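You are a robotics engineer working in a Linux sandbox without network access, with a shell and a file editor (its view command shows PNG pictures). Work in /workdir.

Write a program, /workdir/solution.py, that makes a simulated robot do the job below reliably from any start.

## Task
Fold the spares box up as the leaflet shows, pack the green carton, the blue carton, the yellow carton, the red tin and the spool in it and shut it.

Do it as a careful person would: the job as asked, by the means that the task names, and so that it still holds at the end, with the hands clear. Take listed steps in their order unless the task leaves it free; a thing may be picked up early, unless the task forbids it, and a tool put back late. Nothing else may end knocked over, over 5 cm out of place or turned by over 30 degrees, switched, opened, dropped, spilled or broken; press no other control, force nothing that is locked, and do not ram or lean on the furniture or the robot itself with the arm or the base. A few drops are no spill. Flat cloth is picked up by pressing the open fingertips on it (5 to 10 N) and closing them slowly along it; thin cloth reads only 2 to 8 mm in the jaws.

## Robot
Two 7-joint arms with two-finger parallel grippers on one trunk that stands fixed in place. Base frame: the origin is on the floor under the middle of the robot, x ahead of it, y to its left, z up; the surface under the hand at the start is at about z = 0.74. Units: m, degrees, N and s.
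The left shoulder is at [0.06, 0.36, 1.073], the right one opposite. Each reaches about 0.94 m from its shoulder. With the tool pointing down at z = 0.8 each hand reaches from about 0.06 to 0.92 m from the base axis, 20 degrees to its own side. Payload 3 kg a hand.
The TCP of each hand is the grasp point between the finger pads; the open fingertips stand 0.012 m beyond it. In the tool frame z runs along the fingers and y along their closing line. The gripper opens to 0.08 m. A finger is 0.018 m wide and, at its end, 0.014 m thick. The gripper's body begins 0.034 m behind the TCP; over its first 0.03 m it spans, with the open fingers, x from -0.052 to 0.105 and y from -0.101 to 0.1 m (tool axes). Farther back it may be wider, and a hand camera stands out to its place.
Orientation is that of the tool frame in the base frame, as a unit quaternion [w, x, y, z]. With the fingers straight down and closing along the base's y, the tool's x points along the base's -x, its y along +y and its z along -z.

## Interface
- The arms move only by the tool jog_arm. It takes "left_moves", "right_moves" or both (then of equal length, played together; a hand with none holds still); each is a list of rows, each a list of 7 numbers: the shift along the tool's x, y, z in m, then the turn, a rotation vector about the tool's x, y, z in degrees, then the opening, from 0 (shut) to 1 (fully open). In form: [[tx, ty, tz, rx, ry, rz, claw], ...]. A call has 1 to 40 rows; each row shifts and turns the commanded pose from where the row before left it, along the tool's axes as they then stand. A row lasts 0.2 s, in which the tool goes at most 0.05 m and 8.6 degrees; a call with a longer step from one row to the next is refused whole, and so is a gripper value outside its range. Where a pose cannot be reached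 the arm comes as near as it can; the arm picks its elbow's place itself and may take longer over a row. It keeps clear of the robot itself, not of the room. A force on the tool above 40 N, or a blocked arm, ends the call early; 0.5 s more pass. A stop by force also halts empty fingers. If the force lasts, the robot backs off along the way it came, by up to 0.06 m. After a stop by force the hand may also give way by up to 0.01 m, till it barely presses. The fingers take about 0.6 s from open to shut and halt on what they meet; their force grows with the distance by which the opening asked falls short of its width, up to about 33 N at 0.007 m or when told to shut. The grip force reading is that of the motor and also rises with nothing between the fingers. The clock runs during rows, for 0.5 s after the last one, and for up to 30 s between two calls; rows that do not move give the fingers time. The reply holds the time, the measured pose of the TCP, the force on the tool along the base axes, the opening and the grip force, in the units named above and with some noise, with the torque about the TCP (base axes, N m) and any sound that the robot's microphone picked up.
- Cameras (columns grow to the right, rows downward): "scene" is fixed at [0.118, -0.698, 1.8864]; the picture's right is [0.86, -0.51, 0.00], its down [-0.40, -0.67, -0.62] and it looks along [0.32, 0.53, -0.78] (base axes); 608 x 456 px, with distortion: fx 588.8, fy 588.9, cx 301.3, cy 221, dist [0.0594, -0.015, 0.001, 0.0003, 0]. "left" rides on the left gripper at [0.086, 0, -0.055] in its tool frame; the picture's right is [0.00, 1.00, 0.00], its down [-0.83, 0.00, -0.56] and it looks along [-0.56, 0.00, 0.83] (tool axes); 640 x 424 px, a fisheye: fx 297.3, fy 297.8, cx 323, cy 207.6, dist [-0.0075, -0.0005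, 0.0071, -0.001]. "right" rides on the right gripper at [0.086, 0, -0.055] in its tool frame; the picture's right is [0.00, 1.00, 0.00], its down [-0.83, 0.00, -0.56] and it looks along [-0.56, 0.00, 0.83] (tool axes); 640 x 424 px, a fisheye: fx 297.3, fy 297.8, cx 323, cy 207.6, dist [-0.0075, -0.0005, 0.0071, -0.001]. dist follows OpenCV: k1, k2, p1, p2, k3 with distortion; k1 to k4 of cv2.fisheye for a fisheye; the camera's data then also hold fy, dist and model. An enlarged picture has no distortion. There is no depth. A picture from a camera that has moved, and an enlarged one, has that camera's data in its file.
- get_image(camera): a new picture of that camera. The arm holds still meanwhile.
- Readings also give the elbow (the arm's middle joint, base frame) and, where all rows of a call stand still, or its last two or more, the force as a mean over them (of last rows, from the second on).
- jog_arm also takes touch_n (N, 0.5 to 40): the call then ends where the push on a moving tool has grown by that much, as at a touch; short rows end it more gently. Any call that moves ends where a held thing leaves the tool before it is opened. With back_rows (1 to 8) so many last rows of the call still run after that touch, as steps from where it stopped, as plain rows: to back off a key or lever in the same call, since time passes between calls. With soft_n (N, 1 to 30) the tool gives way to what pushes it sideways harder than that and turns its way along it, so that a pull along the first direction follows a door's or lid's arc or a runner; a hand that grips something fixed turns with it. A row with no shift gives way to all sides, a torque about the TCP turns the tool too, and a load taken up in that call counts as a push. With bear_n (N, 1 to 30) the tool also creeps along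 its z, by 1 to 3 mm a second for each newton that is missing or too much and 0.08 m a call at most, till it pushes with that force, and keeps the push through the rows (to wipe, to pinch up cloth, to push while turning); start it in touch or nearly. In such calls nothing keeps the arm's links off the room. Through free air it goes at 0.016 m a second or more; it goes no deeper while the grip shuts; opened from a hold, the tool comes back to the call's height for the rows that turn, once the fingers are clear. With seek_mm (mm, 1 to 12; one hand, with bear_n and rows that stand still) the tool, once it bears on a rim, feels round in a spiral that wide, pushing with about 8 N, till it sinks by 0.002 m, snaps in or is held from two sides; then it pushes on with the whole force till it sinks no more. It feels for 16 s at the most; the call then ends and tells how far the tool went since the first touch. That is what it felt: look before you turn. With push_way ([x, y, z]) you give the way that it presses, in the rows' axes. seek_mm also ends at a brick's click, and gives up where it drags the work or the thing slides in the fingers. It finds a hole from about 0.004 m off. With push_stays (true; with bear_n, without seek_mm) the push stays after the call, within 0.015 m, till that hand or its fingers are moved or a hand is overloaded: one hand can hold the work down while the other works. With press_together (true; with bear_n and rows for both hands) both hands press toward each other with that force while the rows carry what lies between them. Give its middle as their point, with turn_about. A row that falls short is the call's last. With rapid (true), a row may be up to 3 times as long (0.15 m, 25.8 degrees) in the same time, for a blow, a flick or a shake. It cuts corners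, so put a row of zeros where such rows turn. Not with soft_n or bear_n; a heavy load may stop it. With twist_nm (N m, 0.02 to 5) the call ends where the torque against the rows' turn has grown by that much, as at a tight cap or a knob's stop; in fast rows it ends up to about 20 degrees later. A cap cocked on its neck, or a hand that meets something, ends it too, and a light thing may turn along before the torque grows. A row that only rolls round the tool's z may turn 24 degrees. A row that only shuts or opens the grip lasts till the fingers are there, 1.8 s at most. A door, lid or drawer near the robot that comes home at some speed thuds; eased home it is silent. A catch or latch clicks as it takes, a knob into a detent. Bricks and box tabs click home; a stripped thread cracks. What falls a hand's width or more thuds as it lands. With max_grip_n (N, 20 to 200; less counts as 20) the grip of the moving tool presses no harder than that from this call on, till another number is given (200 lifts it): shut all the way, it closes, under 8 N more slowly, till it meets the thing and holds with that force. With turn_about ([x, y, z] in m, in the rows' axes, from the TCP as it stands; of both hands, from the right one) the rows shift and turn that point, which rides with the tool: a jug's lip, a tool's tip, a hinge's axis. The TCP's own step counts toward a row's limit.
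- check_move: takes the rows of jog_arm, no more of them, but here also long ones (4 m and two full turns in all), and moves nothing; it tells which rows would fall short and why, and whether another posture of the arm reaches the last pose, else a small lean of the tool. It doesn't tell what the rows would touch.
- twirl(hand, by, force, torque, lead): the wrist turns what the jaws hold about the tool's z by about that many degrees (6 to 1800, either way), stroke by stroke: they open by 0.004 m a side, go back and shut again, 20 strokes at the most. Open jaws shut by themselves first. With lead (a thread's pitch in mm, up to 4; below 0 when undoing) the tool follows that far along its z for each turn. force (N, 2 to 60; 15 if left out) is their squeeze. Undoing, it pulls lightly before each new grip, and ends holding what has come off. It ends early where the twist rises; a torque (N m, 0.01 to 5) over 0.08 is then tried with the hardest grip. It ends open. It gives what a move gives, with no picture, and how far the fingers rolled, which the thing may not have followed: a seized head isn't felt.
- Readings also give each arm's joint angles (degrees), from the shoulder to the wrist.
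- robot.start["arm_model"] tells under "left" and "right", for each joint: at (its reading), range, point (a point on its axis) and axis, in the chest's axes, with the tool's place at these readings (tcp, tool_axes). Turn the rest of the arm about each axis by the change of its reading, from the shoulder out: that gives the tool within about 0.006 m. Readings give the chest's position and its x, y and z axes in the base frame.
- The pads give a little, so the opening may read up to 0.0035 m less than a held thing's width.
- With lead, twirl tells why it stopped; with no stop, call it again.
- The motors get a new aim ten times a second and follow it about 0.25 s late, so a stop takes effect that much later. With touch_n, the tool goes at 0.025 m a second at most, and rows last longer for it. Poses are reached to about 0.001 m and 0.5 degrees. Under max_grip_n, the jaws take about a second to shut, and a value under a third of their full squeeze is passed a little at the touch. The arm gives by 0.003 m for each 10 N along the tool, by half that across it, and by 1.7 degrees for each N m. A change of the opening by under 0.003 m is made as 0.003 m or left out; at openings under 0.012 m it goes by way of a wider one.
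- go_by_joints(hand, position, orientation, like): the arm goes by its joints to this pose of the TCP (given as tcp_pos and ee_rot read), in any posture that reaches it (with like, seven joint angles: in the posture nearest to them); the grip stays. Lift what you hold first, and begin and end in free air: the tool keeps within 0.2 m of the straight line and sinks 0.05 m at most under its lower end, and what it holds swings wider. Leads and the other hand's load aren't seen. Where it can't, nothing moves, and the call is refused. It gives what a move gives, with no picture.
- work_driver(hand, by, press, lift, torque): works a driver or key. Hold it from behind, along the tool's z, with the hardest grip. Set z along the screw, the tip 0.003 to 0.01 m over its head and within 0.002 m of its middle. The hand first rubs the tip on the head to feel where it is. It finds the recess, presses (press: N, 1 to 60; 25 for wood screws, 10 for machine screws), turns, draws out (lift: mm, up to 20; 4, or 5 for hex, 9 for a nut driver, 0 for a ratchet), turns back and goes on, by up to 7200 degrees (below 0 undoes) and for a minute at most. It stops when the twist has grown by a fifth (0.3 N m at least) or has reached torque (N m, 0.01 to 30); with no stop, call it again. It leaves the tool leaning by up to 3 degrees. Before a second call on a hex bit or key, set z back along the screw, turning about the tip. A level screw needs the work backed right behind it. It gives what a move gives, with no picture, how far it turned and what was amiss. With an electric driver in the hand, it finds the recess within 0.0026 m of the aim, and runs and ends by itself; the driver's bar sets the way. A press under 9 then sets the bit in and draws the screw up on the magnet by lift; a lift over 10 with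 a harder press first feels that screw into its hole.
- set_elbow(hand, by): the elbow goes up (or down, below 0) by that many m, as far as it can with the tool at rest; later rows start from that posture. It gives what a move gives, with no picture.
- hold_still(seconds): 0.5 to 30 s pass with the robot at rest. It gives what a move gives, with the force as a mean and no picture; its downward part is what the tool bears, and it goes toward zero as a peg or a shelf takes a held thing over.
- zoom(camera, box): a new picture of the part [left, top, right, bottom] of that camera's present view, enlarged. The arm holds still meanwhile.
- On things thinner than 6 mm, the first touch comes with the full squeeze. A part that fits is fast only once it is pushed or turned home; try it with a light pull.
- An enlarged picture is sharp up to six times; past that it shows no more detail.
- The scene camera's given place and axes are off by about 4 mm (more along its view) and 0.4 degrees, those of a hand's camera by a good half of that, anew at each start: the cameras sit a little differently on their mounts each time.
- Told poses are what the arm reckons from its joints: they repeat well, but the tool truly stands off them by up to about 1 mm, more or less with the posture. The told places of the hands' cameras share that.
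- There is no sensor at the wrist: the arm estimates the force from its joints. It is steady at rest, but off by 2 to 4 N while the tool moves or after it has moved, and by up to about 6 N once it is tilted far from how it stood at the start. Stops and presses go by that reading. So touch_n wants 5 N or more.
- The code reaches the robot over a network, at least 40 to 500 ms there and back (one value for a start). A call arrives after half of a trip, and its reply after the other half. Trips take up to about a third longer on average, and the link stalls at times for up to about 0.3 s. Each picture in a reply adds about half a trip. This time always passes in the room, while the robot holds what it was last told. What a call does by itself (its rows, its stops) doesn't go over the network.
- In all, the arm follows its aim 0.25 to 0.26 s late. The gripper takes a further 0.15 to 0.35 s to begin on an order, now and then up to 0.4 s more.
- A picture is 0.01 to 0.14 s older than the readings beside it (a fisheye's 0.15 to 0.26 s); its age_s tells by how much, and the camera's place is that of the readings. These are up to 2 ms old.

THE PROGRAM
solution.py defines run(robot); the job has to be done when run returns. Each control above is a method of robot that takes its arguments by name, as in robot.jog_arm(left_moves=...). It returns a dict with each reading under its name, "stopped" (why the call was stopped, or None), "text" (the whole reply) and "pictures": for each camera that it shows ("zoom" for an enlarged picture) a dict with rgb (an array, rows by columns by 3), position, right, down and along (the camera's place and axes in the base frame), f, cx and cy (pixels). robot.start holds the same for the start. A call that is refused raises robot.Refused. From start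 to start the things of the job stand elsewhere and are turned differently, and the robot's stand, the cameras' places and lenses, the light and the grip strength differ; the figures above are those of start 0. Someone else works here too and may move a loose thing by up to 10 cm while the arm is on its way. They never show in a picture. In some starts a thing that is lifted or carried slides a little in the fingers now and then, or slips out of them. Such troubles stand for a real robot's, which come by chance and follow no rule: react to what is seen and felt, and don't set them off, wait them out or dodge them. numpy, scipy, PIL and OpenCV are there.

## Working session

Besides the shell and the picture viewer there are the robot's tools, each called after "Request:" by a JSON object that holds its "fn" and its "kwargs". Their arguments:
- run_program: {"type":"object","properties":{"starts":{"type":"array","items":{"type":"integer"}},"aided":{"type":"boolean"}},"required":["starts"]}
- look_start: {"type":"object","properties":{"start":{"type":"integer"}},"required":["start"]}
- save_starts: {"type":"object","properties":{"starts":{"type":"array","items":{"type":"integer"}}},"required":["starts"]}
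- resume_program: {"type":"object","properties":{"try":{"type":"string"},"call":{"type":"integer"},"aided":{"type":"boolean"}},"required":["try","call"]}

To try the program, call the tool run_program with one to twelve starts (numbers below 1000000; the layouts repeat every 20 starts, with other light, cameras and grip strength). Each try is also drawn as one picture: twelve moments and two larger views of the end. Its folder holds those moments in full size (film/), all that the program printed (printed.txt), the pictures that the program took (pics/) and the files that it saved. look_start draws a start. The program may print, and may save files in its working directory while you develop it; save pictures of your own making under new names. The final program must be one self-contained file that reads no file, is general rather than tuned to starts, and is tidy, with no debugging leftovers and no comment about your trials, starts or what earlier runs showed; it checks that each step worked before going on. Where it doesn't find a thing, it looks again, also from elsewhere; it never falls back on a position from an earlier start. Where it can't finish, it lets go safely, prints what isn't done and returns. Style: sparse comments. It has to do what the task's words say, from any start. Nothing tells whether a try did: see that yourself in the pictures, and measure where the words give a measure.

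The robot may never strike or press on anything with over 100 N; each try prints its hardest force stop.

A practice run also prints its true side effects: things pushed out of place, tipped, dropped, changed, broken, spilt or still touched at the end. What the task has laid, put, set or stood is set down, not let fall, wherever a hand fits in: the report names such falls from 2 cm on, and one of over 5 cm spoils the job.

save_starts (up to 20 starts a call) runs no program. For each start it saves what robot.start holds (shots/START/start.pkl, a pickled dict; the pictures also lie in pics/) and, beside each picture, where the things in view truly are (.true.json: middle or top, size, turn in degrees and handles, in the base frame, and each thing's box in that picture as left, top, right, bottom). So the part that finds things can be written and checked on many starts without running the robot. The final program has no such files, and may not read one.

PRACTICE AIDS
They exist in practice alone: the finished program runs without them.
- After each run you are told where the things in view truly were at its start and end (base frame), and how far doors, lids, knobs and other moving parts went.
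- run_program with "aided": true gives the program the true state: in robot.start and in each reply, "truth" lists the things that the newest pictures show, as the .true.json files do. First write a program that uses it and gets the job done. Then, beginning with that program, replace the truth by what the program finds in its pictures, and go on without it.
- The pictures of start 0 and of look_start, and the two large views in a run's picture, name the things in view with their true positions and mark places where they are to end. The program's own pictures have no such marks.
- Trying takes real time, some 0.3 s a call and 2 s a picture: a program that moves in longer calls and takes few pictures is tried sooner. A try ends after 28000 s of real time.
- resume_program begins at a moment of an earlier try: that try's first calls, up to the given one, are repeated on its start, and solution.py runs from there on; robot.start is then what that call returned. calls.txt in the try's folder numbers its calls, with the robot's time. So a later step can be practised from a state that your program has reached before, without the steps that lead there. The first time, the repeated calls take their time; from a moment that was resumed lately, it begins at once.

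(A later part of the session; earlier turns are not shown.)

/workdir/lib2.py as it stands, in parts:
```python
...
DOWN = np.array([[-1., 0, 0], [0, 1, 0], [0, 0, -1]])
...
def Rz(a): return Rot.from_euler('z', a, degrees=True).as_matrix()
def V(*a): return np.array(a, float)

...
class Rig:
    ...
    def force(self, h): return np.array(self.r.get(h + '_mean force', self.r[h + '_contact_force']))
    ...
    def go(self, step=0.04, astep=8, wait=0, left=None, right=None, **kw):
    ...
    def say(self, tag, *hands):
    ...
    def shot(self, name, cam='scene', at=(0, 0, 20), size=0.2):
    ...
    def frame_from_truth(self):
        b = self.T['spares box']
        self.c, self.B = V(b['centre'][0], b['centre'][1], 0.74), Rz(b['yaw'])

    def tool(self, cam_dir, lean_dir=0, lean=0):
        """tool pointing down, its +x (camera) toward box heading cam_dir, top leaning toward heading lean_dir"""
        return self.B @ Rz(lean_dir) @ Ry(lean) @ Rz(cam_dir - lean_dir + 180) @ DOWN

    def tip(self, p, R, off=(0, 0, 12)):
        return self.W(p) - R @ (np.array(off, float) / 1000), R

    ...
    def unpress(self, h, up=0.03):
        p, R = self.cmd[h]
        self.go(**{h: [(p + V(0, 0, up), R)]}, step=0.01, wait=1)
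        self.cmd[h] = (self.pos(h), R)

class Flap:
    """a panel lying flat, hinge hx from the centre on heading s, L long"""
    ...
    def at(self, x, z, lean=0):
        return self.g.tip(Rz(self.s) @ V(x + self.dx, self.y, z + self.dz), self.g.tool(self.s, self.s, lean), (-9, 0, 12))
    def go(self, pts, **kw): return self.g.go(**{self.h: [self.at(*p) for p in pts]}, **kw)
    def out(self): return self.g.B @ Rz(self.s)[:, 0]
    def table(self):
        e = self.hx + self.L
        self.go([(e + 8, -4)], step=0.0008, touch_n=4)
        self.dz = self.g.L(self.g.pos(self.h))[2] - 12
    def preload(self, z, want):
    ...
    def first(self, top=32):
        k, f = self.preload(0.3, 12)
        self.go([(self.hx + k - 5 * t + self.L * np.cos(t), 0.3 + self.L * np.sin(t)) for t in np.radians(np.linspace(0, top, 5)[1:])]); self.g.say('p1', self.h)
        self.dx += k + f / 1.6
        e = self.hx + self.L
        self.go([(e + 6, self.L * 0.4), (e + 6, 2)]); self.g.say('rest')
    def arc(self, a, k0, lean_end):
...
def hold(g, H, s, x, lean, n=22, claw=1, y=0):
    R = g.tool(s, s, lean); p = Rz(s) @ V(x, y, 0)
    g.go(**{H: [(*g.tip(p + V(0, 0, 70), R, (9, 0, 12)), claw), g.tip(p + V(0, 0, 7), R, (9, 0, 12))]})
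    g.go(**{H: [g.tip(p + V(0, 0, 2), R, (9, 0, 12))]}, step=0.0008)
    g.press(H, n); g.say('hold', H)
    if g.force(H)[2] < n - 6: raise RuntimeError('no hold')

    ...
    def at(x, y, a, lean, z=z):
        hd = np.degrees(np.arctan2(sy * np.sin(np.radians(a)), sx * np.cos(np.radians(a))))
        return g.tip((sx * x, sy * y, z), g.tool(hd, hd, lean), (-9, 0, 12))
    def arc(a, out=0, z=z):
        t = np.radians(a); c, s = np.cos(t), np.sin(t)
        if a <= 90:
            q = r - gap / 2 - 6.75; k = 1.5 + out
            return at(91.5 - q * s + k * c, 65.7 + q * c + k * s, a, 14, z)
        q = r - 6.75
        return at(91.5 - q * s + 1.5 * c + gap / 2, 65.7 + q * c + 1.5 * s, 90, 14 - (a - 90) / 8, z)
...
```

View /workdir/start0/pics/000_scene.png

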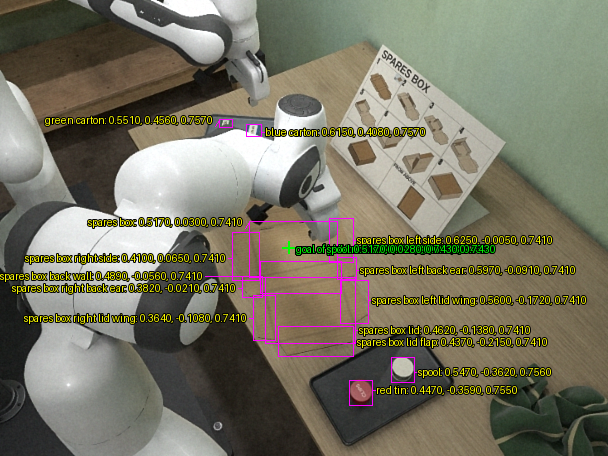

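View /workdir/tmp/leaf.png

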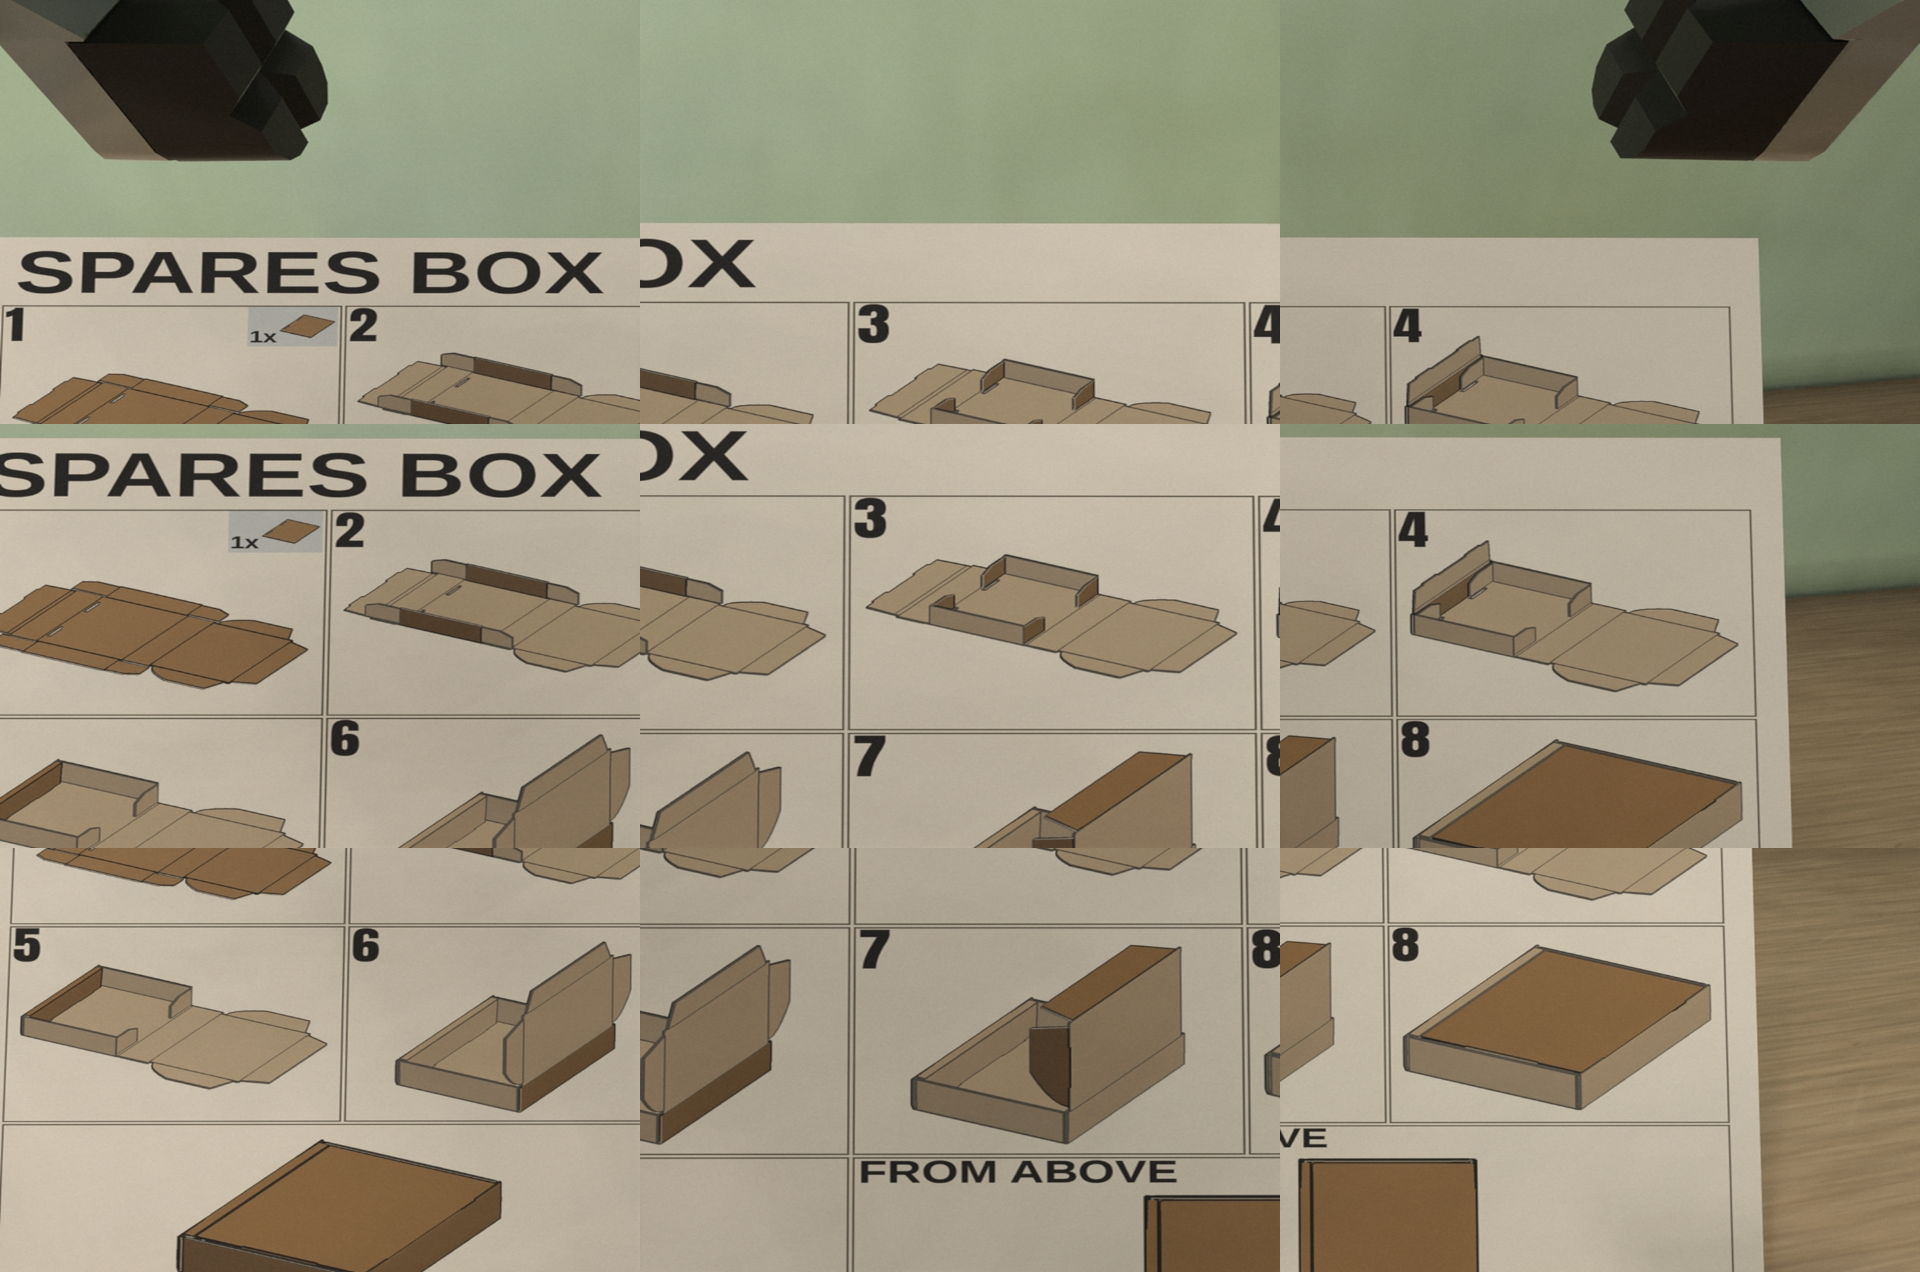

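View /workdir/runs/032_start8/r4h.png

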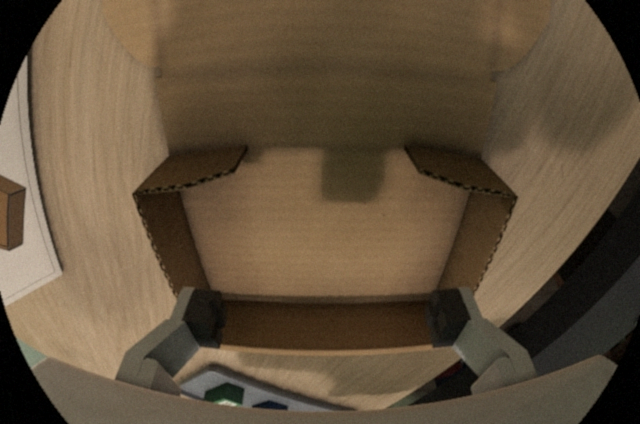

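```bash
cd /workdir; cat tmp/top.py; python3 - <<'E'
import json,glob,pickle,numpy as np
for s in range(20):
    T={}
    for f in glob.glob(f'shots/{s}/pics/*.true.json'):
        for t in json.load(open(f))['things']: T[t['name']]=t
    st=pickle.load(open(f'shots/{s}/start.pkl','rb'))
    o=f'{s:2d}'
    for n in ('spares box','grey spares tray','black spares tray'):
        k=[x for x in T if x==n or (n.startswith('black') and x.startswith('black'))]
        t=T[k[0]] if k else None
        o+=f" | {t['centre'][0]:.2f} {t['centre'][1]:5.2f} {t['yaw']:5.0f}" if t else ' | -'
    o+=' '+str([ (x,T[x]['centre'][:2],T[x].get('yaw')) for x in T if not x.startswith('spares box') and 'tray' not in x and 'carton' not in x and x not in('red tin','spool')])
    o+=' chest '+str(np.round(st['chest position'],3))
    print(o)
print(list(st.keys()))
E
```

```text
import sys; sys.path.insert(0,'/workdir')
from lib1 import *
import json
S=400
xs=np.arange(1.15,0.15,-1/S); ys=np.arange(0.6,-0.6,-1/S)
Y,X=np.meshgrid(ys,xs)
P=np.stack([X,Y,0*X+0.742],-1)
T=[]
for i in range(20):
    s=pickle.load(open(f'shots/{i}/start.pkl','rb'))
    out=np.zeros(X.shape+(3,),np.uint8); best=np.full(X.shape,1e9)
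    for c in ('scene','left','right'):
        p=s['pictures'][c]
        uv=project(p,P).astype(np.float32); h,w=p['rgb'].shape[:2]
        im=cv2.remap(p['rgb'],uv[...,0],uv[...,1],cv2.INTER_LINEAR)
        ok=(uv[...,0]>0)&(uv[...,0]<w-1)&(uv[...,1]>0)&(uv[...,1]<h-1)
        d=np.linalg.norm(P-p['position'],axis=-1)
        if c!='scene': ok&=(uv[...,1]<275)&(np.hypot(uv[...,0]-320,uv[...,1]-210)<300)
        m=ok&(d<best); out[m]=im[m]; best[m]=d[m]
    out=cv2.cvtColor(out,cv2.COLOR_RGB2BGR)
    for x in (0.3,0.5,0.7,0.9): v=int((1.15-x)*S); cv2.line(out,(0,v),(12,v),(0,255,255)); cv2.putText(out,str(x),(14,v+4),0,0.4,(0,255,255))
    cv2.putText(out,str(i),(5,25),0,0.9,(0,0,255),2)
    T.append(out)
cv2.imwrite('tmp/tops.png',np.vstack([np.hstack(T[r*4:r*4+4]) for r in range(5)]))
 0 | 0.52  0.03   162 | - | - [] chest [0.    0.    1.073]
 1 | 0.69 -0.07  -178 | 0.61  0.32    21 | 0.61 -0.48  -149 [] chest [-0.    -0.     1.073]
 2 | 0.49  0.15   174 | 0.43  0.45    86 | - [] chest [ 0.    -0.     1.073]
 3 | 0.64  0.06   173 | 0.74  0.40   -73 | 0.59 -0.38   -73 [] chest [0.    0.    1.073]
 4 | 0.50  0.12    24 | - | - [] chest [-0.     0.     1.073]
 5 | 0.56  0.10  -176 | 0.51  0.46    46 | - [] chest [ 0.    -0.     1.073]
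 6 | 0.60 -0.03   148 | 0.56  0.27   -99 | - [] chest [0.    0.    1.073]
 7 | 0.62  0.05   169 | - | - [] chest [0.    0.    1.073]
 8 | 0.55  0.02  -160 | 0.52  0.37  -111 | - [] chest [ 0.    -0.     1.073]
 9 | 0.66  0.05   179 | - | - [] chest [-0.    -0.     1.073]
10 | 0.49  0.06  -176 | 0.59  0.34   101 | 0.49 -0.34   -91 [] chest [ 0.    -0.     1.073]
11 | 0.59  0.02  -175 | 0.69  0.39  -164 | - [] chest [-0.    -0.     1.073]
12 | 0.57  0.05   158 | - | - [] chest [ 0.    -0.     1.073]
13 | 0.44  0.04   173 | 0.57  0.40  -159 | - [] chest [-0.     0.     1.073]
14 | 0.55  0.03  -176 | 0.61  0.41   175 | - [] chest [-0.    -0.     1.073]
15 | 0.59  0.01   154 | 0.68  0.42    93 | - [] chest [0.    0.    1.073]
16 | 0.49  0.14  -173 | 0.47  0.51    47 | - [] chest [-0.    -0.     1.073]
17 | 0.60  0.04  -152 | 0.56  0.42    83 | - [] chest [-0.     0.     1.073]
18 | 0.59  0.06   152 | 0.55  0.46   174 | 0.58 -0.31  -108 [] chest [0.    0.    1.073]
19 | 0.57 -0.02   155 | - | - [] chest [ 0.    -0.     1.073]
['stopped', 'text', 't', 'left_tcp_pos', 'left_ee_rot', 'left_contact_force', 'left_torque', 'left_finger_gap', 'left_grasp_force', 'left_joint angles', 'left_elbow', 'right_tcp_pos', 'right_ee_rot', 'right_contact_force', 'right_torque', 'right_finger_gap', 'right_grasp_force', 'right_joint angles', 'right_elbow', 'chest position', 'chest axes', 'pictures', 'arm_model']
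```

View /workdir/tmp/tops.png

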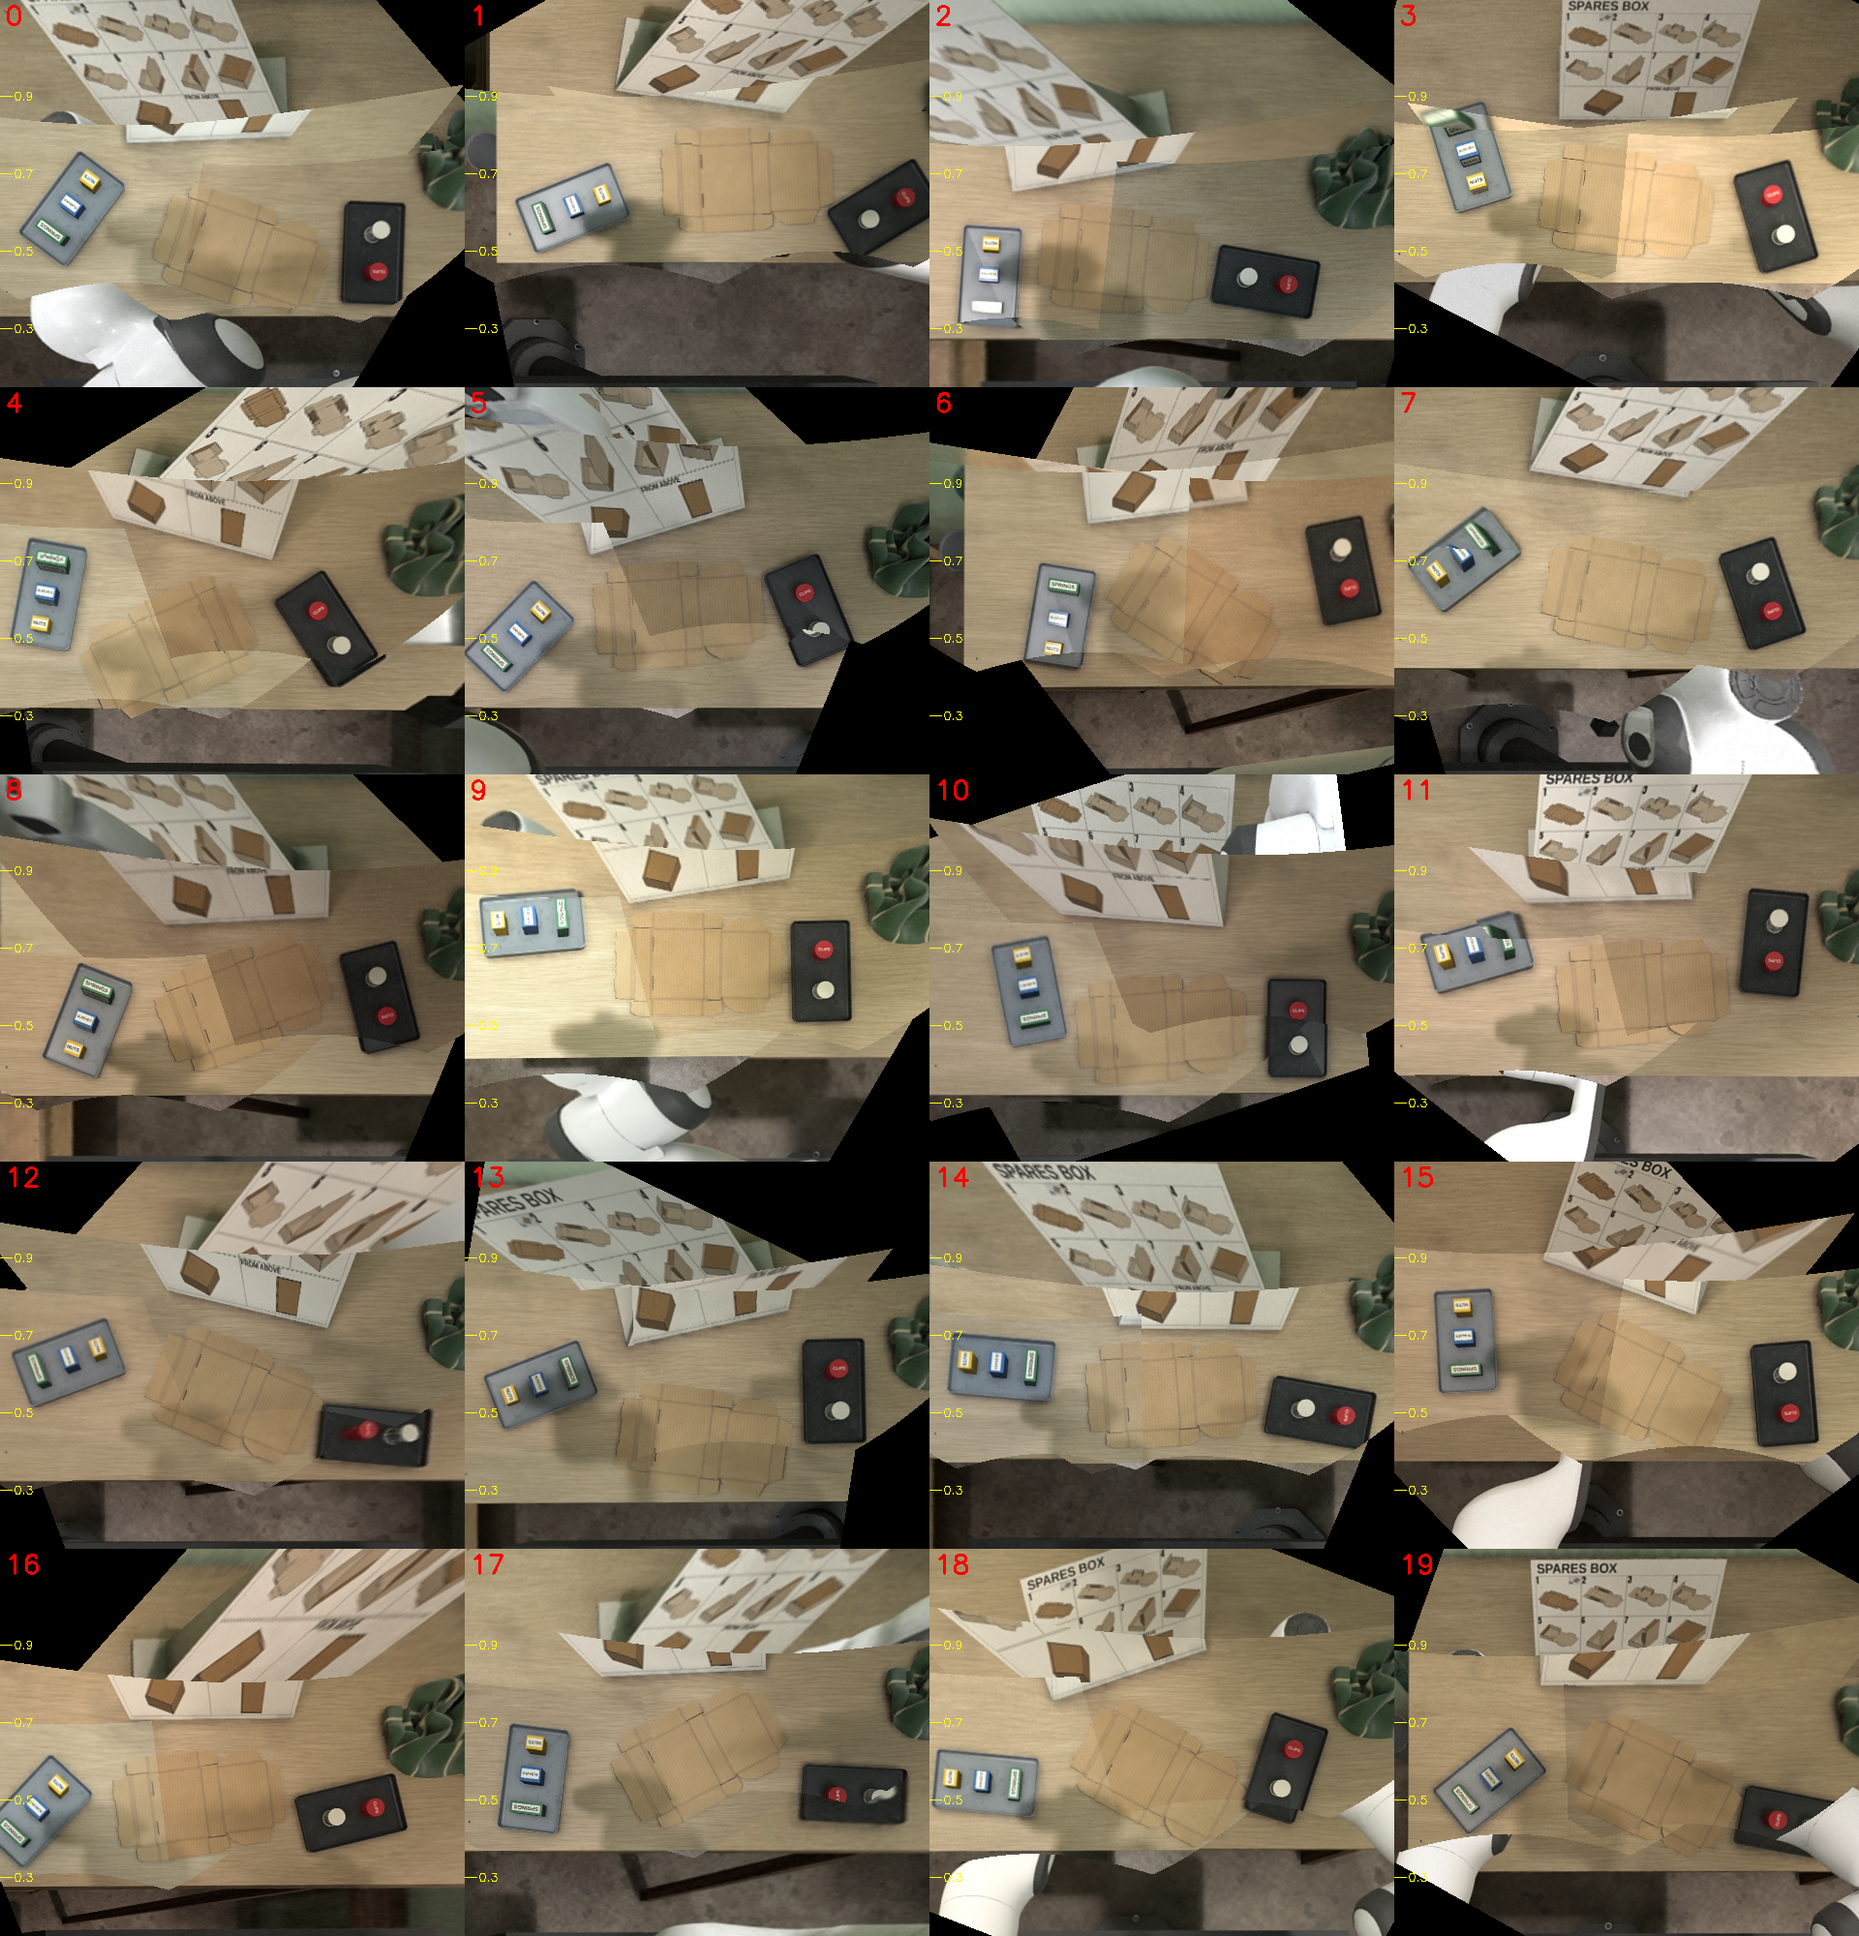

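```bash
cd /workdir
cat >> lib2.py <<'E'

def fly(g, h, p, R, claw=None, z=0.88):
    """up, across with the wrist turning the way its range allows, and down"""
    def split(R):
        ax = np.cross(V(0, 0, -1), R[:, 2]); n = np.linalg.norm(ax)
        tilt = ax / max(n, 1e-9) * np.arctan2(n, -R[2, 2])
        x = Rot.from_rotvec(-tilt).apply(R[:, 0])
        return np.degrees(np.arctan2(x[1], x[0])), tilt
    def wrap(hd, p):
        lo = np.degrees(np.arctan2(p[1] - (0.36 if h == 'left' else -0.36), p[0] - 0.06)) + (-45 if h == 'left' else 45)
        return lo + (hd - lo) % 360
    p0, R0 = g.cmd[h]; (a0, t0), (a1, t1) = split(R0), split(R); a0, a1 = wrap(a0, p0), wrap(a1, p)
    u0, u1 = V(*p0[:2], max(z, p0[2])), V(*p[:2], max(z, p[2]))
    n = int(max(1, abs(a1 - a0) / 30)); path = [(u0, R0)]
    for s in np.linspace(0, 1, n + 1)[1:]:
        path.append((u0 + s * (u1 - u0), Rot.from_rotvec(t0 + s * (t1 - t0)).as_matrix() @ Rz(a0 + s * (a1 - a0) + 180) @ DOWN) + (() if claw is None else (claw,)))
    g.go(**{h: path + [(p, R)]})
E
cat > exp_g.py <<'E'
def wing(g, P, H, s, top):
    y = 188 if s == 0 else -188
    f = Flap(g, P, s, 86.5, 34.3, y)
    fly(g, P, *f.at(129, 5), 0.35)
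    hold(g, H, s + 180, 45, 22, 26, y=-y)
    f.table(); f.first()
    k, _ = f.preload(0.4, 7); f.dx += k + 4
    f.go([f.arc(a, 4, 20) for a in range(18, 91, 9)], step=0.008); g.say('90', P)
    aa = list(range(99, top, 9)) + [top]
    f.go([f.arc(a, 4, 20) for a in aa], step=0.008); g.say(top, P)
    f.go([f.arc(a, 4, 20) for a in (130, 110, 90, 70)] + [(115, 70, 20)], step=0.015, wait=1); g.say('rest')
    g.unpress(H, 0.08)

def run(robot):
    g = Rig(robot); g.frame_from_truth()
    fly(g, 'right', V(0.5, -0.3, 0.95), g.tool(90))
    fly(g, 'left', *g.tip((0, -65.5, 22), g.tool(0)), 0.45)
    g.go(left=[(*g.tip((0, -65.5, 22), g.tool(0)), 0.05)], wait=2)
    g.c, g.B = V(0.53, 0.07, 0.74), Rz(155)
    g.go(left=[g.tip((0, -65.5, 22), g.tool(0))], step=0.01, astep=3)
    g.go(left=[(*g.tip((0, -65.5, 22), g.tool(0)), 0.45)], wait=2)
    fly(g, 'left', *g.tip((140, 188, 150), g.tool(0)))
    fly(g, 'right', *g.tip((-140, 188, 150), g.tool(180)))
    g.shot('w0', at=(0, 150, 20)); g.say('moved'); g.frame_from_truth()
    wing(g, 'left', 'right', 0, 145); g.shot('w1', at=(0, 150, 20)); g.frame_from_truth()
    g.go(left=[g.tip((100, 188, 100), g.tool(0, 0, 20))])
    wing(g, 'right', 'left', 180, 145); g.shot('w2', at=(0, 150, 20)); g.frame_from_truth()
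    P, H = 'right', 'left'
    fly(g, H, *g.tip((0, 40, 150), g.tool(-90)))
    f = Flap(g, P, 90, 240, 34)
    fly(g, P, *f.at(282, 5), 1)
    hold(g, H, -90, -160, 20, 26); g.shot('w3', at=(0, 150, 20))
    f.table(); f.first()
    k, _ = f.preload(0.4, 7); f.dx += k + 4
    f.go([f.arc(a, 4, 25) for a in range(18, 73, 9)], step=0.008); g.say('72', P)
    f.go([(285, 25, 10)]); g.unpress(H)
    hold(g, H, -90, -118, 18)
    f.go([f.arc(a, 4, 25) for a in range(45, 136, 9)], step=0.008); g.say(135, P)
    f.go([f.arc(a, 4, 25) for a in (145, 155, 160)], step=0.008); g.say(160, P)
    f.go([f.arc(a, 4, 25) for a in (130, 110, 90, 70)] + [(275, 70, 20)], step=0.015, wait=1); g.say('rest')
    g.unpress(H, 0.08); g.shot('w4', at=(0, 150, 20)); g.say('end')
E
cat lib2.py exp_g.py > solution.py
```

```text
(no output)
```

Request:
{"fn": "resume_program", "kwargs": {"try": "032_start8", "call": 171, "aided": true}}

```text
start 8: the program crashed; ended at 370 s after 56 calls; force stops 1, the hardest at 40 N; side effects: spares lid is still touched; picture: runs/034_start8/film.png
truly, at the start (base frame, m): spares box middle [0.547, 0.023, 0.741], turned -160.0 degrees; green carton middle [0.585, 0.343, 0.757], turned -111.0 degrees; spares box inside top [0.547, 0.021, 0.743], turned -160.0 degrees; blue carton middle [0.51, 0.372, 0.757], turned -111.0 degrees; yellow carton middle [0.44, 0.4, 0.756], turned -111.0 degrees; red tin middle [0.521, -0.39, 0.755], turned 104.0 degrees; spool middle [0.618, -0.365, 0.756], turned 104.0 degrees; grey spares tray middle [0.515, 0.371, 0.747], turned -111.0 degrees; spares box inner wall middle [0.5, 0.155, 0.741], turned to -0.0 degrees (shut 90.0, open 0.0); spares box wall top middle [0.508, 0.132, 0.741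], turned to -0.0 degrees (shut 90.0, open 0.0); spares box lid flap middle [0.633, -0.22, 0.741], turned to 0.0 degrees (shut 90.0, open 0.0); spares box front wall middle [0.516, 0.108, 0.741], turned to -0.0 degrees (shut 90.0, open 0.0); spares box lid middle [0.606, -0.143, 0.741], turned to -0.0 degrees (shut 90.0, open 0.0); spares box right front ear middle [0.409, 0.073, 0.741], turned to -0.0 degrees (shut 90.0, open 0.0); spares box right lid wing middle [0.51, -0.18, 0.741], turned to 0.0 degrees (shut 90.0, open 0.0); spares box left front ear middle [0.622, 0.148, 0.741], turned to -0.0 degrees (shut 90.0, open 0.0)
truly, at the end (base frame, m): spares box middle [0.533, 0.069, 0.742], turned 155.0 degrees; green carton middle [0.585, 0.343, 0.757], turned -111.0 degrees; spares box inside top [0.532, 0.067, 0.743], turned 155.0 degrees; blue carton middle [0.51, 0.372, 0.757], turned -111.0 degrees; yellow carton middle [0.44, 0.4, 0.756], turned -111.0 degrees; red tin middle [0.521, -0.39, 0.755], turned 104.0 degrees; spool middle [0.618, -0.365, 0.756], turned 104.0 degrees; spares box lid middle [0.459, -0.091, 0.741], turned to 0.1 degrees (shut 90.0, open 0.0); spares box lid flap middle [0.425, -0.165, 0.742], turned to 0.4 degrees (shut 90.0, open 0.0); spares box back wall middle [0.495, -0.014, 0.742], turned to -0.1 degrees (shut 90.0, open 0.0); spares box left lid wing middle [0.541, -0.132, 0.757], turned to 71.9 degrees (shut 90.0, open 0.0); spares box right lid wing middle [0.374, -0.055, 0.757], turned to 72.2 degrees (shut 90.0, open 0.0); spares box left back ear middle [0.565, -0.022, 0.763], turned to 84.0 degrees (shut 90.0, open 0.0); spares box right back ear middle [0.443, 0.035, 0.763], turned to 83.0 degrees (shut 90.0, open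 0.0); spares box left side middle [0.616, 0.03, 0.763], turned to 89.1 degrees (shut 90.0, open 0.0); spares box right side middle [0.45, 0.107, 0.763], turned to 89.1 degrees (shut 90.0, open 0.0)
truly, parts that move: spares box inner wall turns from 90 (shut) to 0 (open) degrees: -0 at the start, -0 to 90.8 on the way, 90 at the end; spares box wall top turns from 90 (shut) to 0 (open) degrees: -0 at the start, -0 to 89.8 on the way, 89 at the end; spares box lid flap turns from 90 (shut) to 0 (open) degrees: 0 at the start, 0 to 0.4 on the way, 0.4 at the end; spares box front wall turns from 90 (shut) to 0 (open) degrees: -0 at the start, -0 to 89.4 on the way, 89.3 at the end; spares box lid turns from 90 (shut) to 0 (open) degrees: -0 at the start, -0 to 0.1 on the way, 0.1 at the end; spares box right front ear turns from 90 (shut) to 0 (open) degrees: -0 at the start, -0 to -0 on the way, -0 at the end; spares box right lid wing turns from 90 (shut) to 0 (open) degrees: 0 at the start, 0 to 142.1 on the way, 72.2 at the end; spares box left front ear turns from 90 (shut) to 0 (open) degrees: -0 at the start, -0 to -0 on the way, -0 at the end
2.0] | Rw=85 Lbe=84 Rbe=83 Rs=89 Ls=89 box[-5, -1, 2] y156 t0
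145 t=315 | l [74.5, 188.3, 27.5] e[1.4, 0.3, 0.1] F[5.2, 1.0, 1.9] | Rw=142 Rbe=83 Lbe=84 Rs=89 Ls=89 box[-5, -1, 2] y156 t0
rest t=317 | Rw=72 Lbe=84 Rbe=83 Ls=89 Rs=89 box[-5, -1, 2] y156 t0
hold t=328 | l [40.5, 188.0, 18.0] e[0.0, 0.0, 0.0] F[5.5, -4.2, 24.2] | Rw=72 Rbe=83 Lbe=84 Rs=89 Ls=89 box[0, 1, 2] y155 t0
  preload 0 -4.0 13.9
p1 t=336 | r [-124.8, 188.8, 35.1] e[-7.0, 0.8, 3.1] F[-16.5, 3.8, 1.8] | Lw=37 Rw=72 Rbe=83 Lbe=84 Ls=89 Rs=89 box[-1, 2, 2] y155 t0
rest t=337 | Lw=14 Rw=72 Rbe=83 Lbe=84 Rs=89 Ls=89 box[-1, 2, 2] y155 t0
  preload 1 -6.6 7.6
90 t=344 | r [-102.6, 187.8, 38.2] e[-1.9, -0.2, 0.4] F[-5.1, 1.5, -1.4] | Lw=87 Rw=72 Rbe=83 Lbe=84 Ls=89 Rs=89 box[-1, 2, 2] y155 t0
145 t=346 | r [-81.3, 187.9, 28.5] e[-2.3, -0.1, 0.7] F[-7.2, 1.0, -1.2] | Lw=141 Rw=72 Lbe=84 Rbe=83 Ls=89 Rs=89 box[-1, 2, 2] y155 t0
rest t=348 | Rw=72 Lw=72 Rbe=83 Lbe=84 Rs=89 Ls=89 box[-1, 2, 2] y155 t0
hold t=364 | l [-0.2, 165.0, 17.7] e[0.0, 0.0, 0.0] F[6.6, -2.5, 23.0] | Lw=72 Rw=72 Rbe=83 Lbe=84 Ls=89 Rs=89 box[0, 0, 1] y155 t0
STOPPED t=370 | l [-0.5, 164.8, 18.2] e[-0.2, -0.2, 0.5] F[0.2, 0.8, 1.5] | r [-0.5, 283.8, 13.0] e[-0.5, 4.8, -0.5] F[-0.3, 0.5, -1.3] | Lw=72 Rw=72 Lbe=84 Rbe=83 Ls=89 Rs=89 box[0, 0, 2] y155 t0 STOP stopped in row 4 (right hand): the force on the tool passed its limit at 40 N (the readings are from after the stop); the commanded pose is now the measured one
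Traceback (most recent call last):
  File "solution.py", line 253, in run
    f.table(); f.first()
               ~~~~~~~^^
  File "solution.py", line 160, in first
    k, f = self.preload(0.3, 12)
           ~~~~~~~~~~~~^^^^^^^^^
  File "solution.py", line 153, in preload
    self.go([(x, z)], step=0.002, wait=3)
    ~~~~~~~^^^^^^^^^^^^^^^^^^^^^^^^^^^^^^
  File "solution.py", line 142, in go
    def go(self, pts, **kw): return self.g.go(**{self.h: [self.at(*p) for p in pts]}, **kw)
                                    ~~~~~~~~~^^^^^^^^^^^^^^^^^^^^^^^^^^^^^^^^^^^^^^^^^^^^^^
  File "solution.py", line 83, in go
    self.say('STOPPED', 'left', 'right'); self.shot('stop'); raise RuntimeError('stop')
                                                             ^^^^^^^^^^^^^^^^^^^^^^^^^^
RuntimeError: stop
```

```bash
cd /workdir; head -12 runs/034_start8/printed.txt | cut -c1-200; tail -12 runs/034_start8/calls.txt | cut -c1-400; cat tmp/hand.py | head -30
```

```text
moved t=287 | Rbe=83 Lbe=84 Rs=89 Ls=89 box[0, -1, 1] y155 t0
hold t=294 | r [-41.7, 187.4, 18.1] e[0.0, 0.0, 0.0] F[5.1, 7.3, 23.8] | Lbe=84 Rbe=83 Rs=89 Ls=89 box[0, 0, 2] y155 t0
  preload 1 -7.0 12.7
p1 t=303 | l [120.6, 188.0, 30.0] e[5.8, -0.0, -1.6] F[17.2, -2.7, 2.4] | Rw=27 Lbe=84 Rbe=83 Rs=89 Ls=89 box[-5, -1, 2] y156 t0
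rest t=304 | Rw=7 Lbe=84 Rbe=83 Rs=89 Ls=89 box[-5, -1, 2] y156 t0
  preload 2 -8.9 7.7
90 t=313 | l [95.8, 188.5, 36.7] e[1.1, 0.5, -0.7] F[5.6, -0.6, 2.0] | Rw=85 Lbe=84 Rbe=83 Rs=89 Ls=89 box[-5, -1, 2] y156 t0
145 t=315 | l [74.5, 188.3, 27.5] e[1.4, 0.3, 0.1] F[5.2, 1.0, 1.9] | Rw=142 Rbe=83 Lbe=84 Rs=89 Ls=89 box[-5, -1, 2] y156 t0
rest t=317 | Rw=72 Lbe=84 Rbe=83 Ls=89 Rs=89 box[-5, -1, 2] y156 t0
hold t=328 | l [40.5, 188.0, 18.0] e[0.0, 0.0, 0.0] F[5.5, -4.2, 24.2] | Rw=72 Rbe=83 Lbe=84 Rs=89 Ls=89 box[0, 1, 2] y155 t0
  preload 0 -4.0 13.9
p1 t=336 | r [-124.8, 188.8, 35.1] e[-7.0, 0.8, 3.1] F[-16.5, 3.8, 1.8] | Lw=37 Rw=72 Rbe=83 Lbe=84 Ls=89 Rs=89 box[-1, 2, 2] y155 t0
216 350.9 s jog_arm
217 351.0 s zoom
218 354.7 s jog_arm
219 359.0 s jog_arm
220 360.9 s jog_arm
221 362.9 s jog_arm
222 364.5 s jog_arm
223 364.6 s zoom
224 366.9 s jog_arm
225 368.3 s jog_arm
226 369.6 s jog_arm
227 369.7 s zoom
import sys; sys.path.insert(0,'/workdir')
from lib0 import *
import pickle,glob
d=sorted(glob.glob('runs/*'))[-1]
out=pickle.load(open(d+'/pics.pkl','rb'))
rows=[]
for which,S,half,zr in((0,2000,0.12,(-0.04,0.24)),(1,6000,0.04,(-0.02,0.06))):
    row=[]
    for o in out:
        p=o[which]; c=np.array(o[2])
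        xs=np.arange(-half,half,1/S)[:480]; zs=np.arange(zr[1],zr[0],-1/S)
        X,Z=np.meshgrid(xs,zs)
        uv=project(p,c+np.stack([X,0*X,Z],-1)).astype(np.float32)
        im=cv2.cvtColor(cv2.remap(p['rgb'],uv[...,0],uv[...,1],cv2.INTER_CUBIC),cv2.COLOR_RGB2BGR)
        st=20 if which==0 else 10
        for x in range(-120,121,st):
            u=int((x/1000+half)*S); cv2.line(im,(u,im.shape[0]-10),(u,im.shape[0]),(0,255,255)); cv2.putText(im,str(x),(u+1,im.shape[0]-12),0,0.35,(0,255,255))
        for z in range(-40,240,st):
            v=int((zr[1]-z/1000)*S); cv2.line(im,(0,v),(10,v),(0,255,255)); cv2.putText(im,str(z),(12,v+4),0,0.35,(0,255,255))
        row.append(im)
    rows.append(np.hstack(row))
cv2.imwrite('tmp/hand.png',np.vstack(rows))
```

View /workdir/runs/034_start8/stop.png

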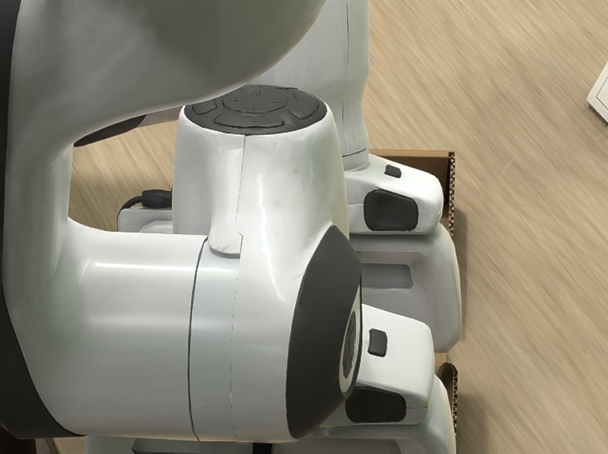

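View /workdir/tmp/hand.png

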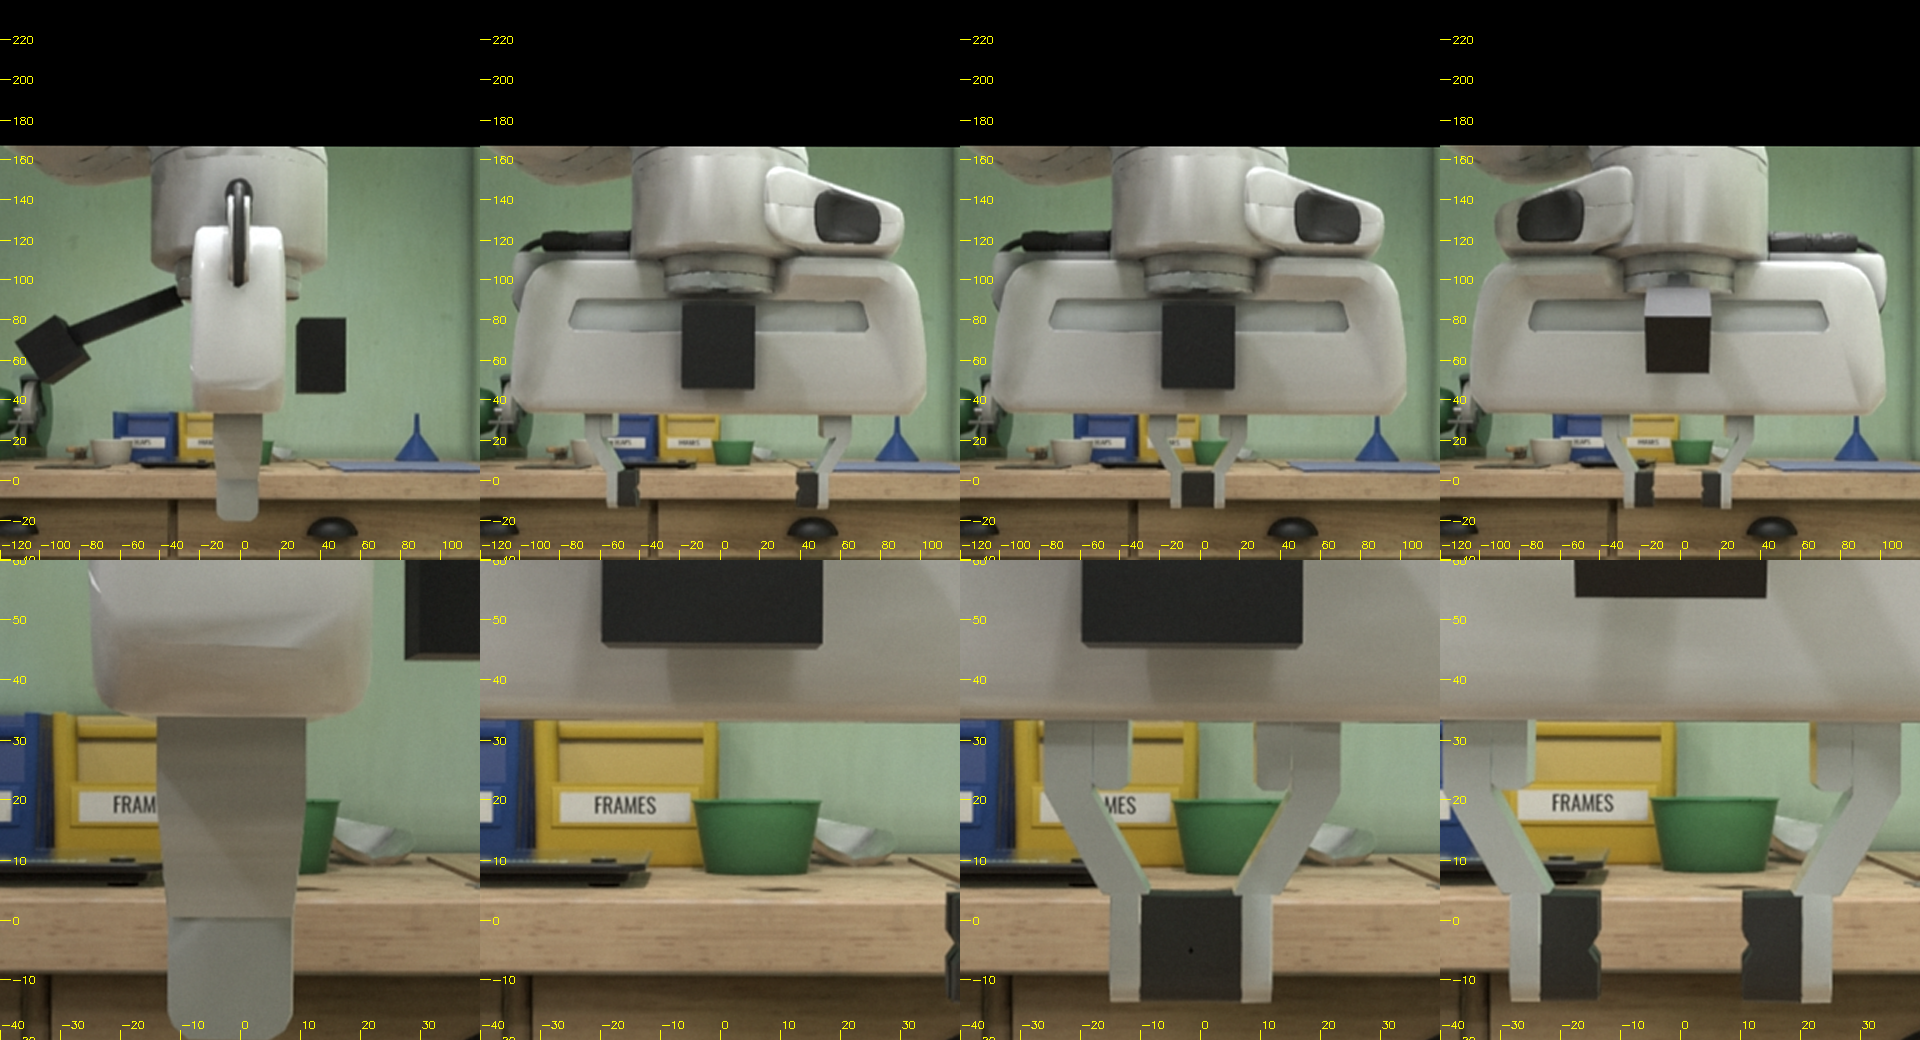

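```bash
cd /workdir; cat > exp_h.py <<'E'
def run(robot):
    g = Rig(robot); g.frame_from_truth()
    P, H = 'right', 'left'
    f = Flap(g, P, 90, 240, 34)
    f.table(); print('dz', f.dz)
    for z in (2.5, 2.0, 1.5, 1.0):
        f.go([(282, z + 1)], wait=1); f.go([(282, z)], step=0.001, wait=2); g.say('z %.1f' % z, P)
        k, F = f.preload(z, 12); g.say('pre', P)
        f.go([(f.hx + k - 5 * t + f.L * np.cos(t), z + f.L * np.sin(t)) for t in np.radians(np.linspace(0, 32, 5)[1:])]); g.say('p1', P)
        F = g.force(P) @ f.out()
        f.go([(284, 14), (284, 4)]); g.say('rest')
        if F > 6: break
E
cat lib2.py exp_h.py > solution.py
```

```text
(no output)
```

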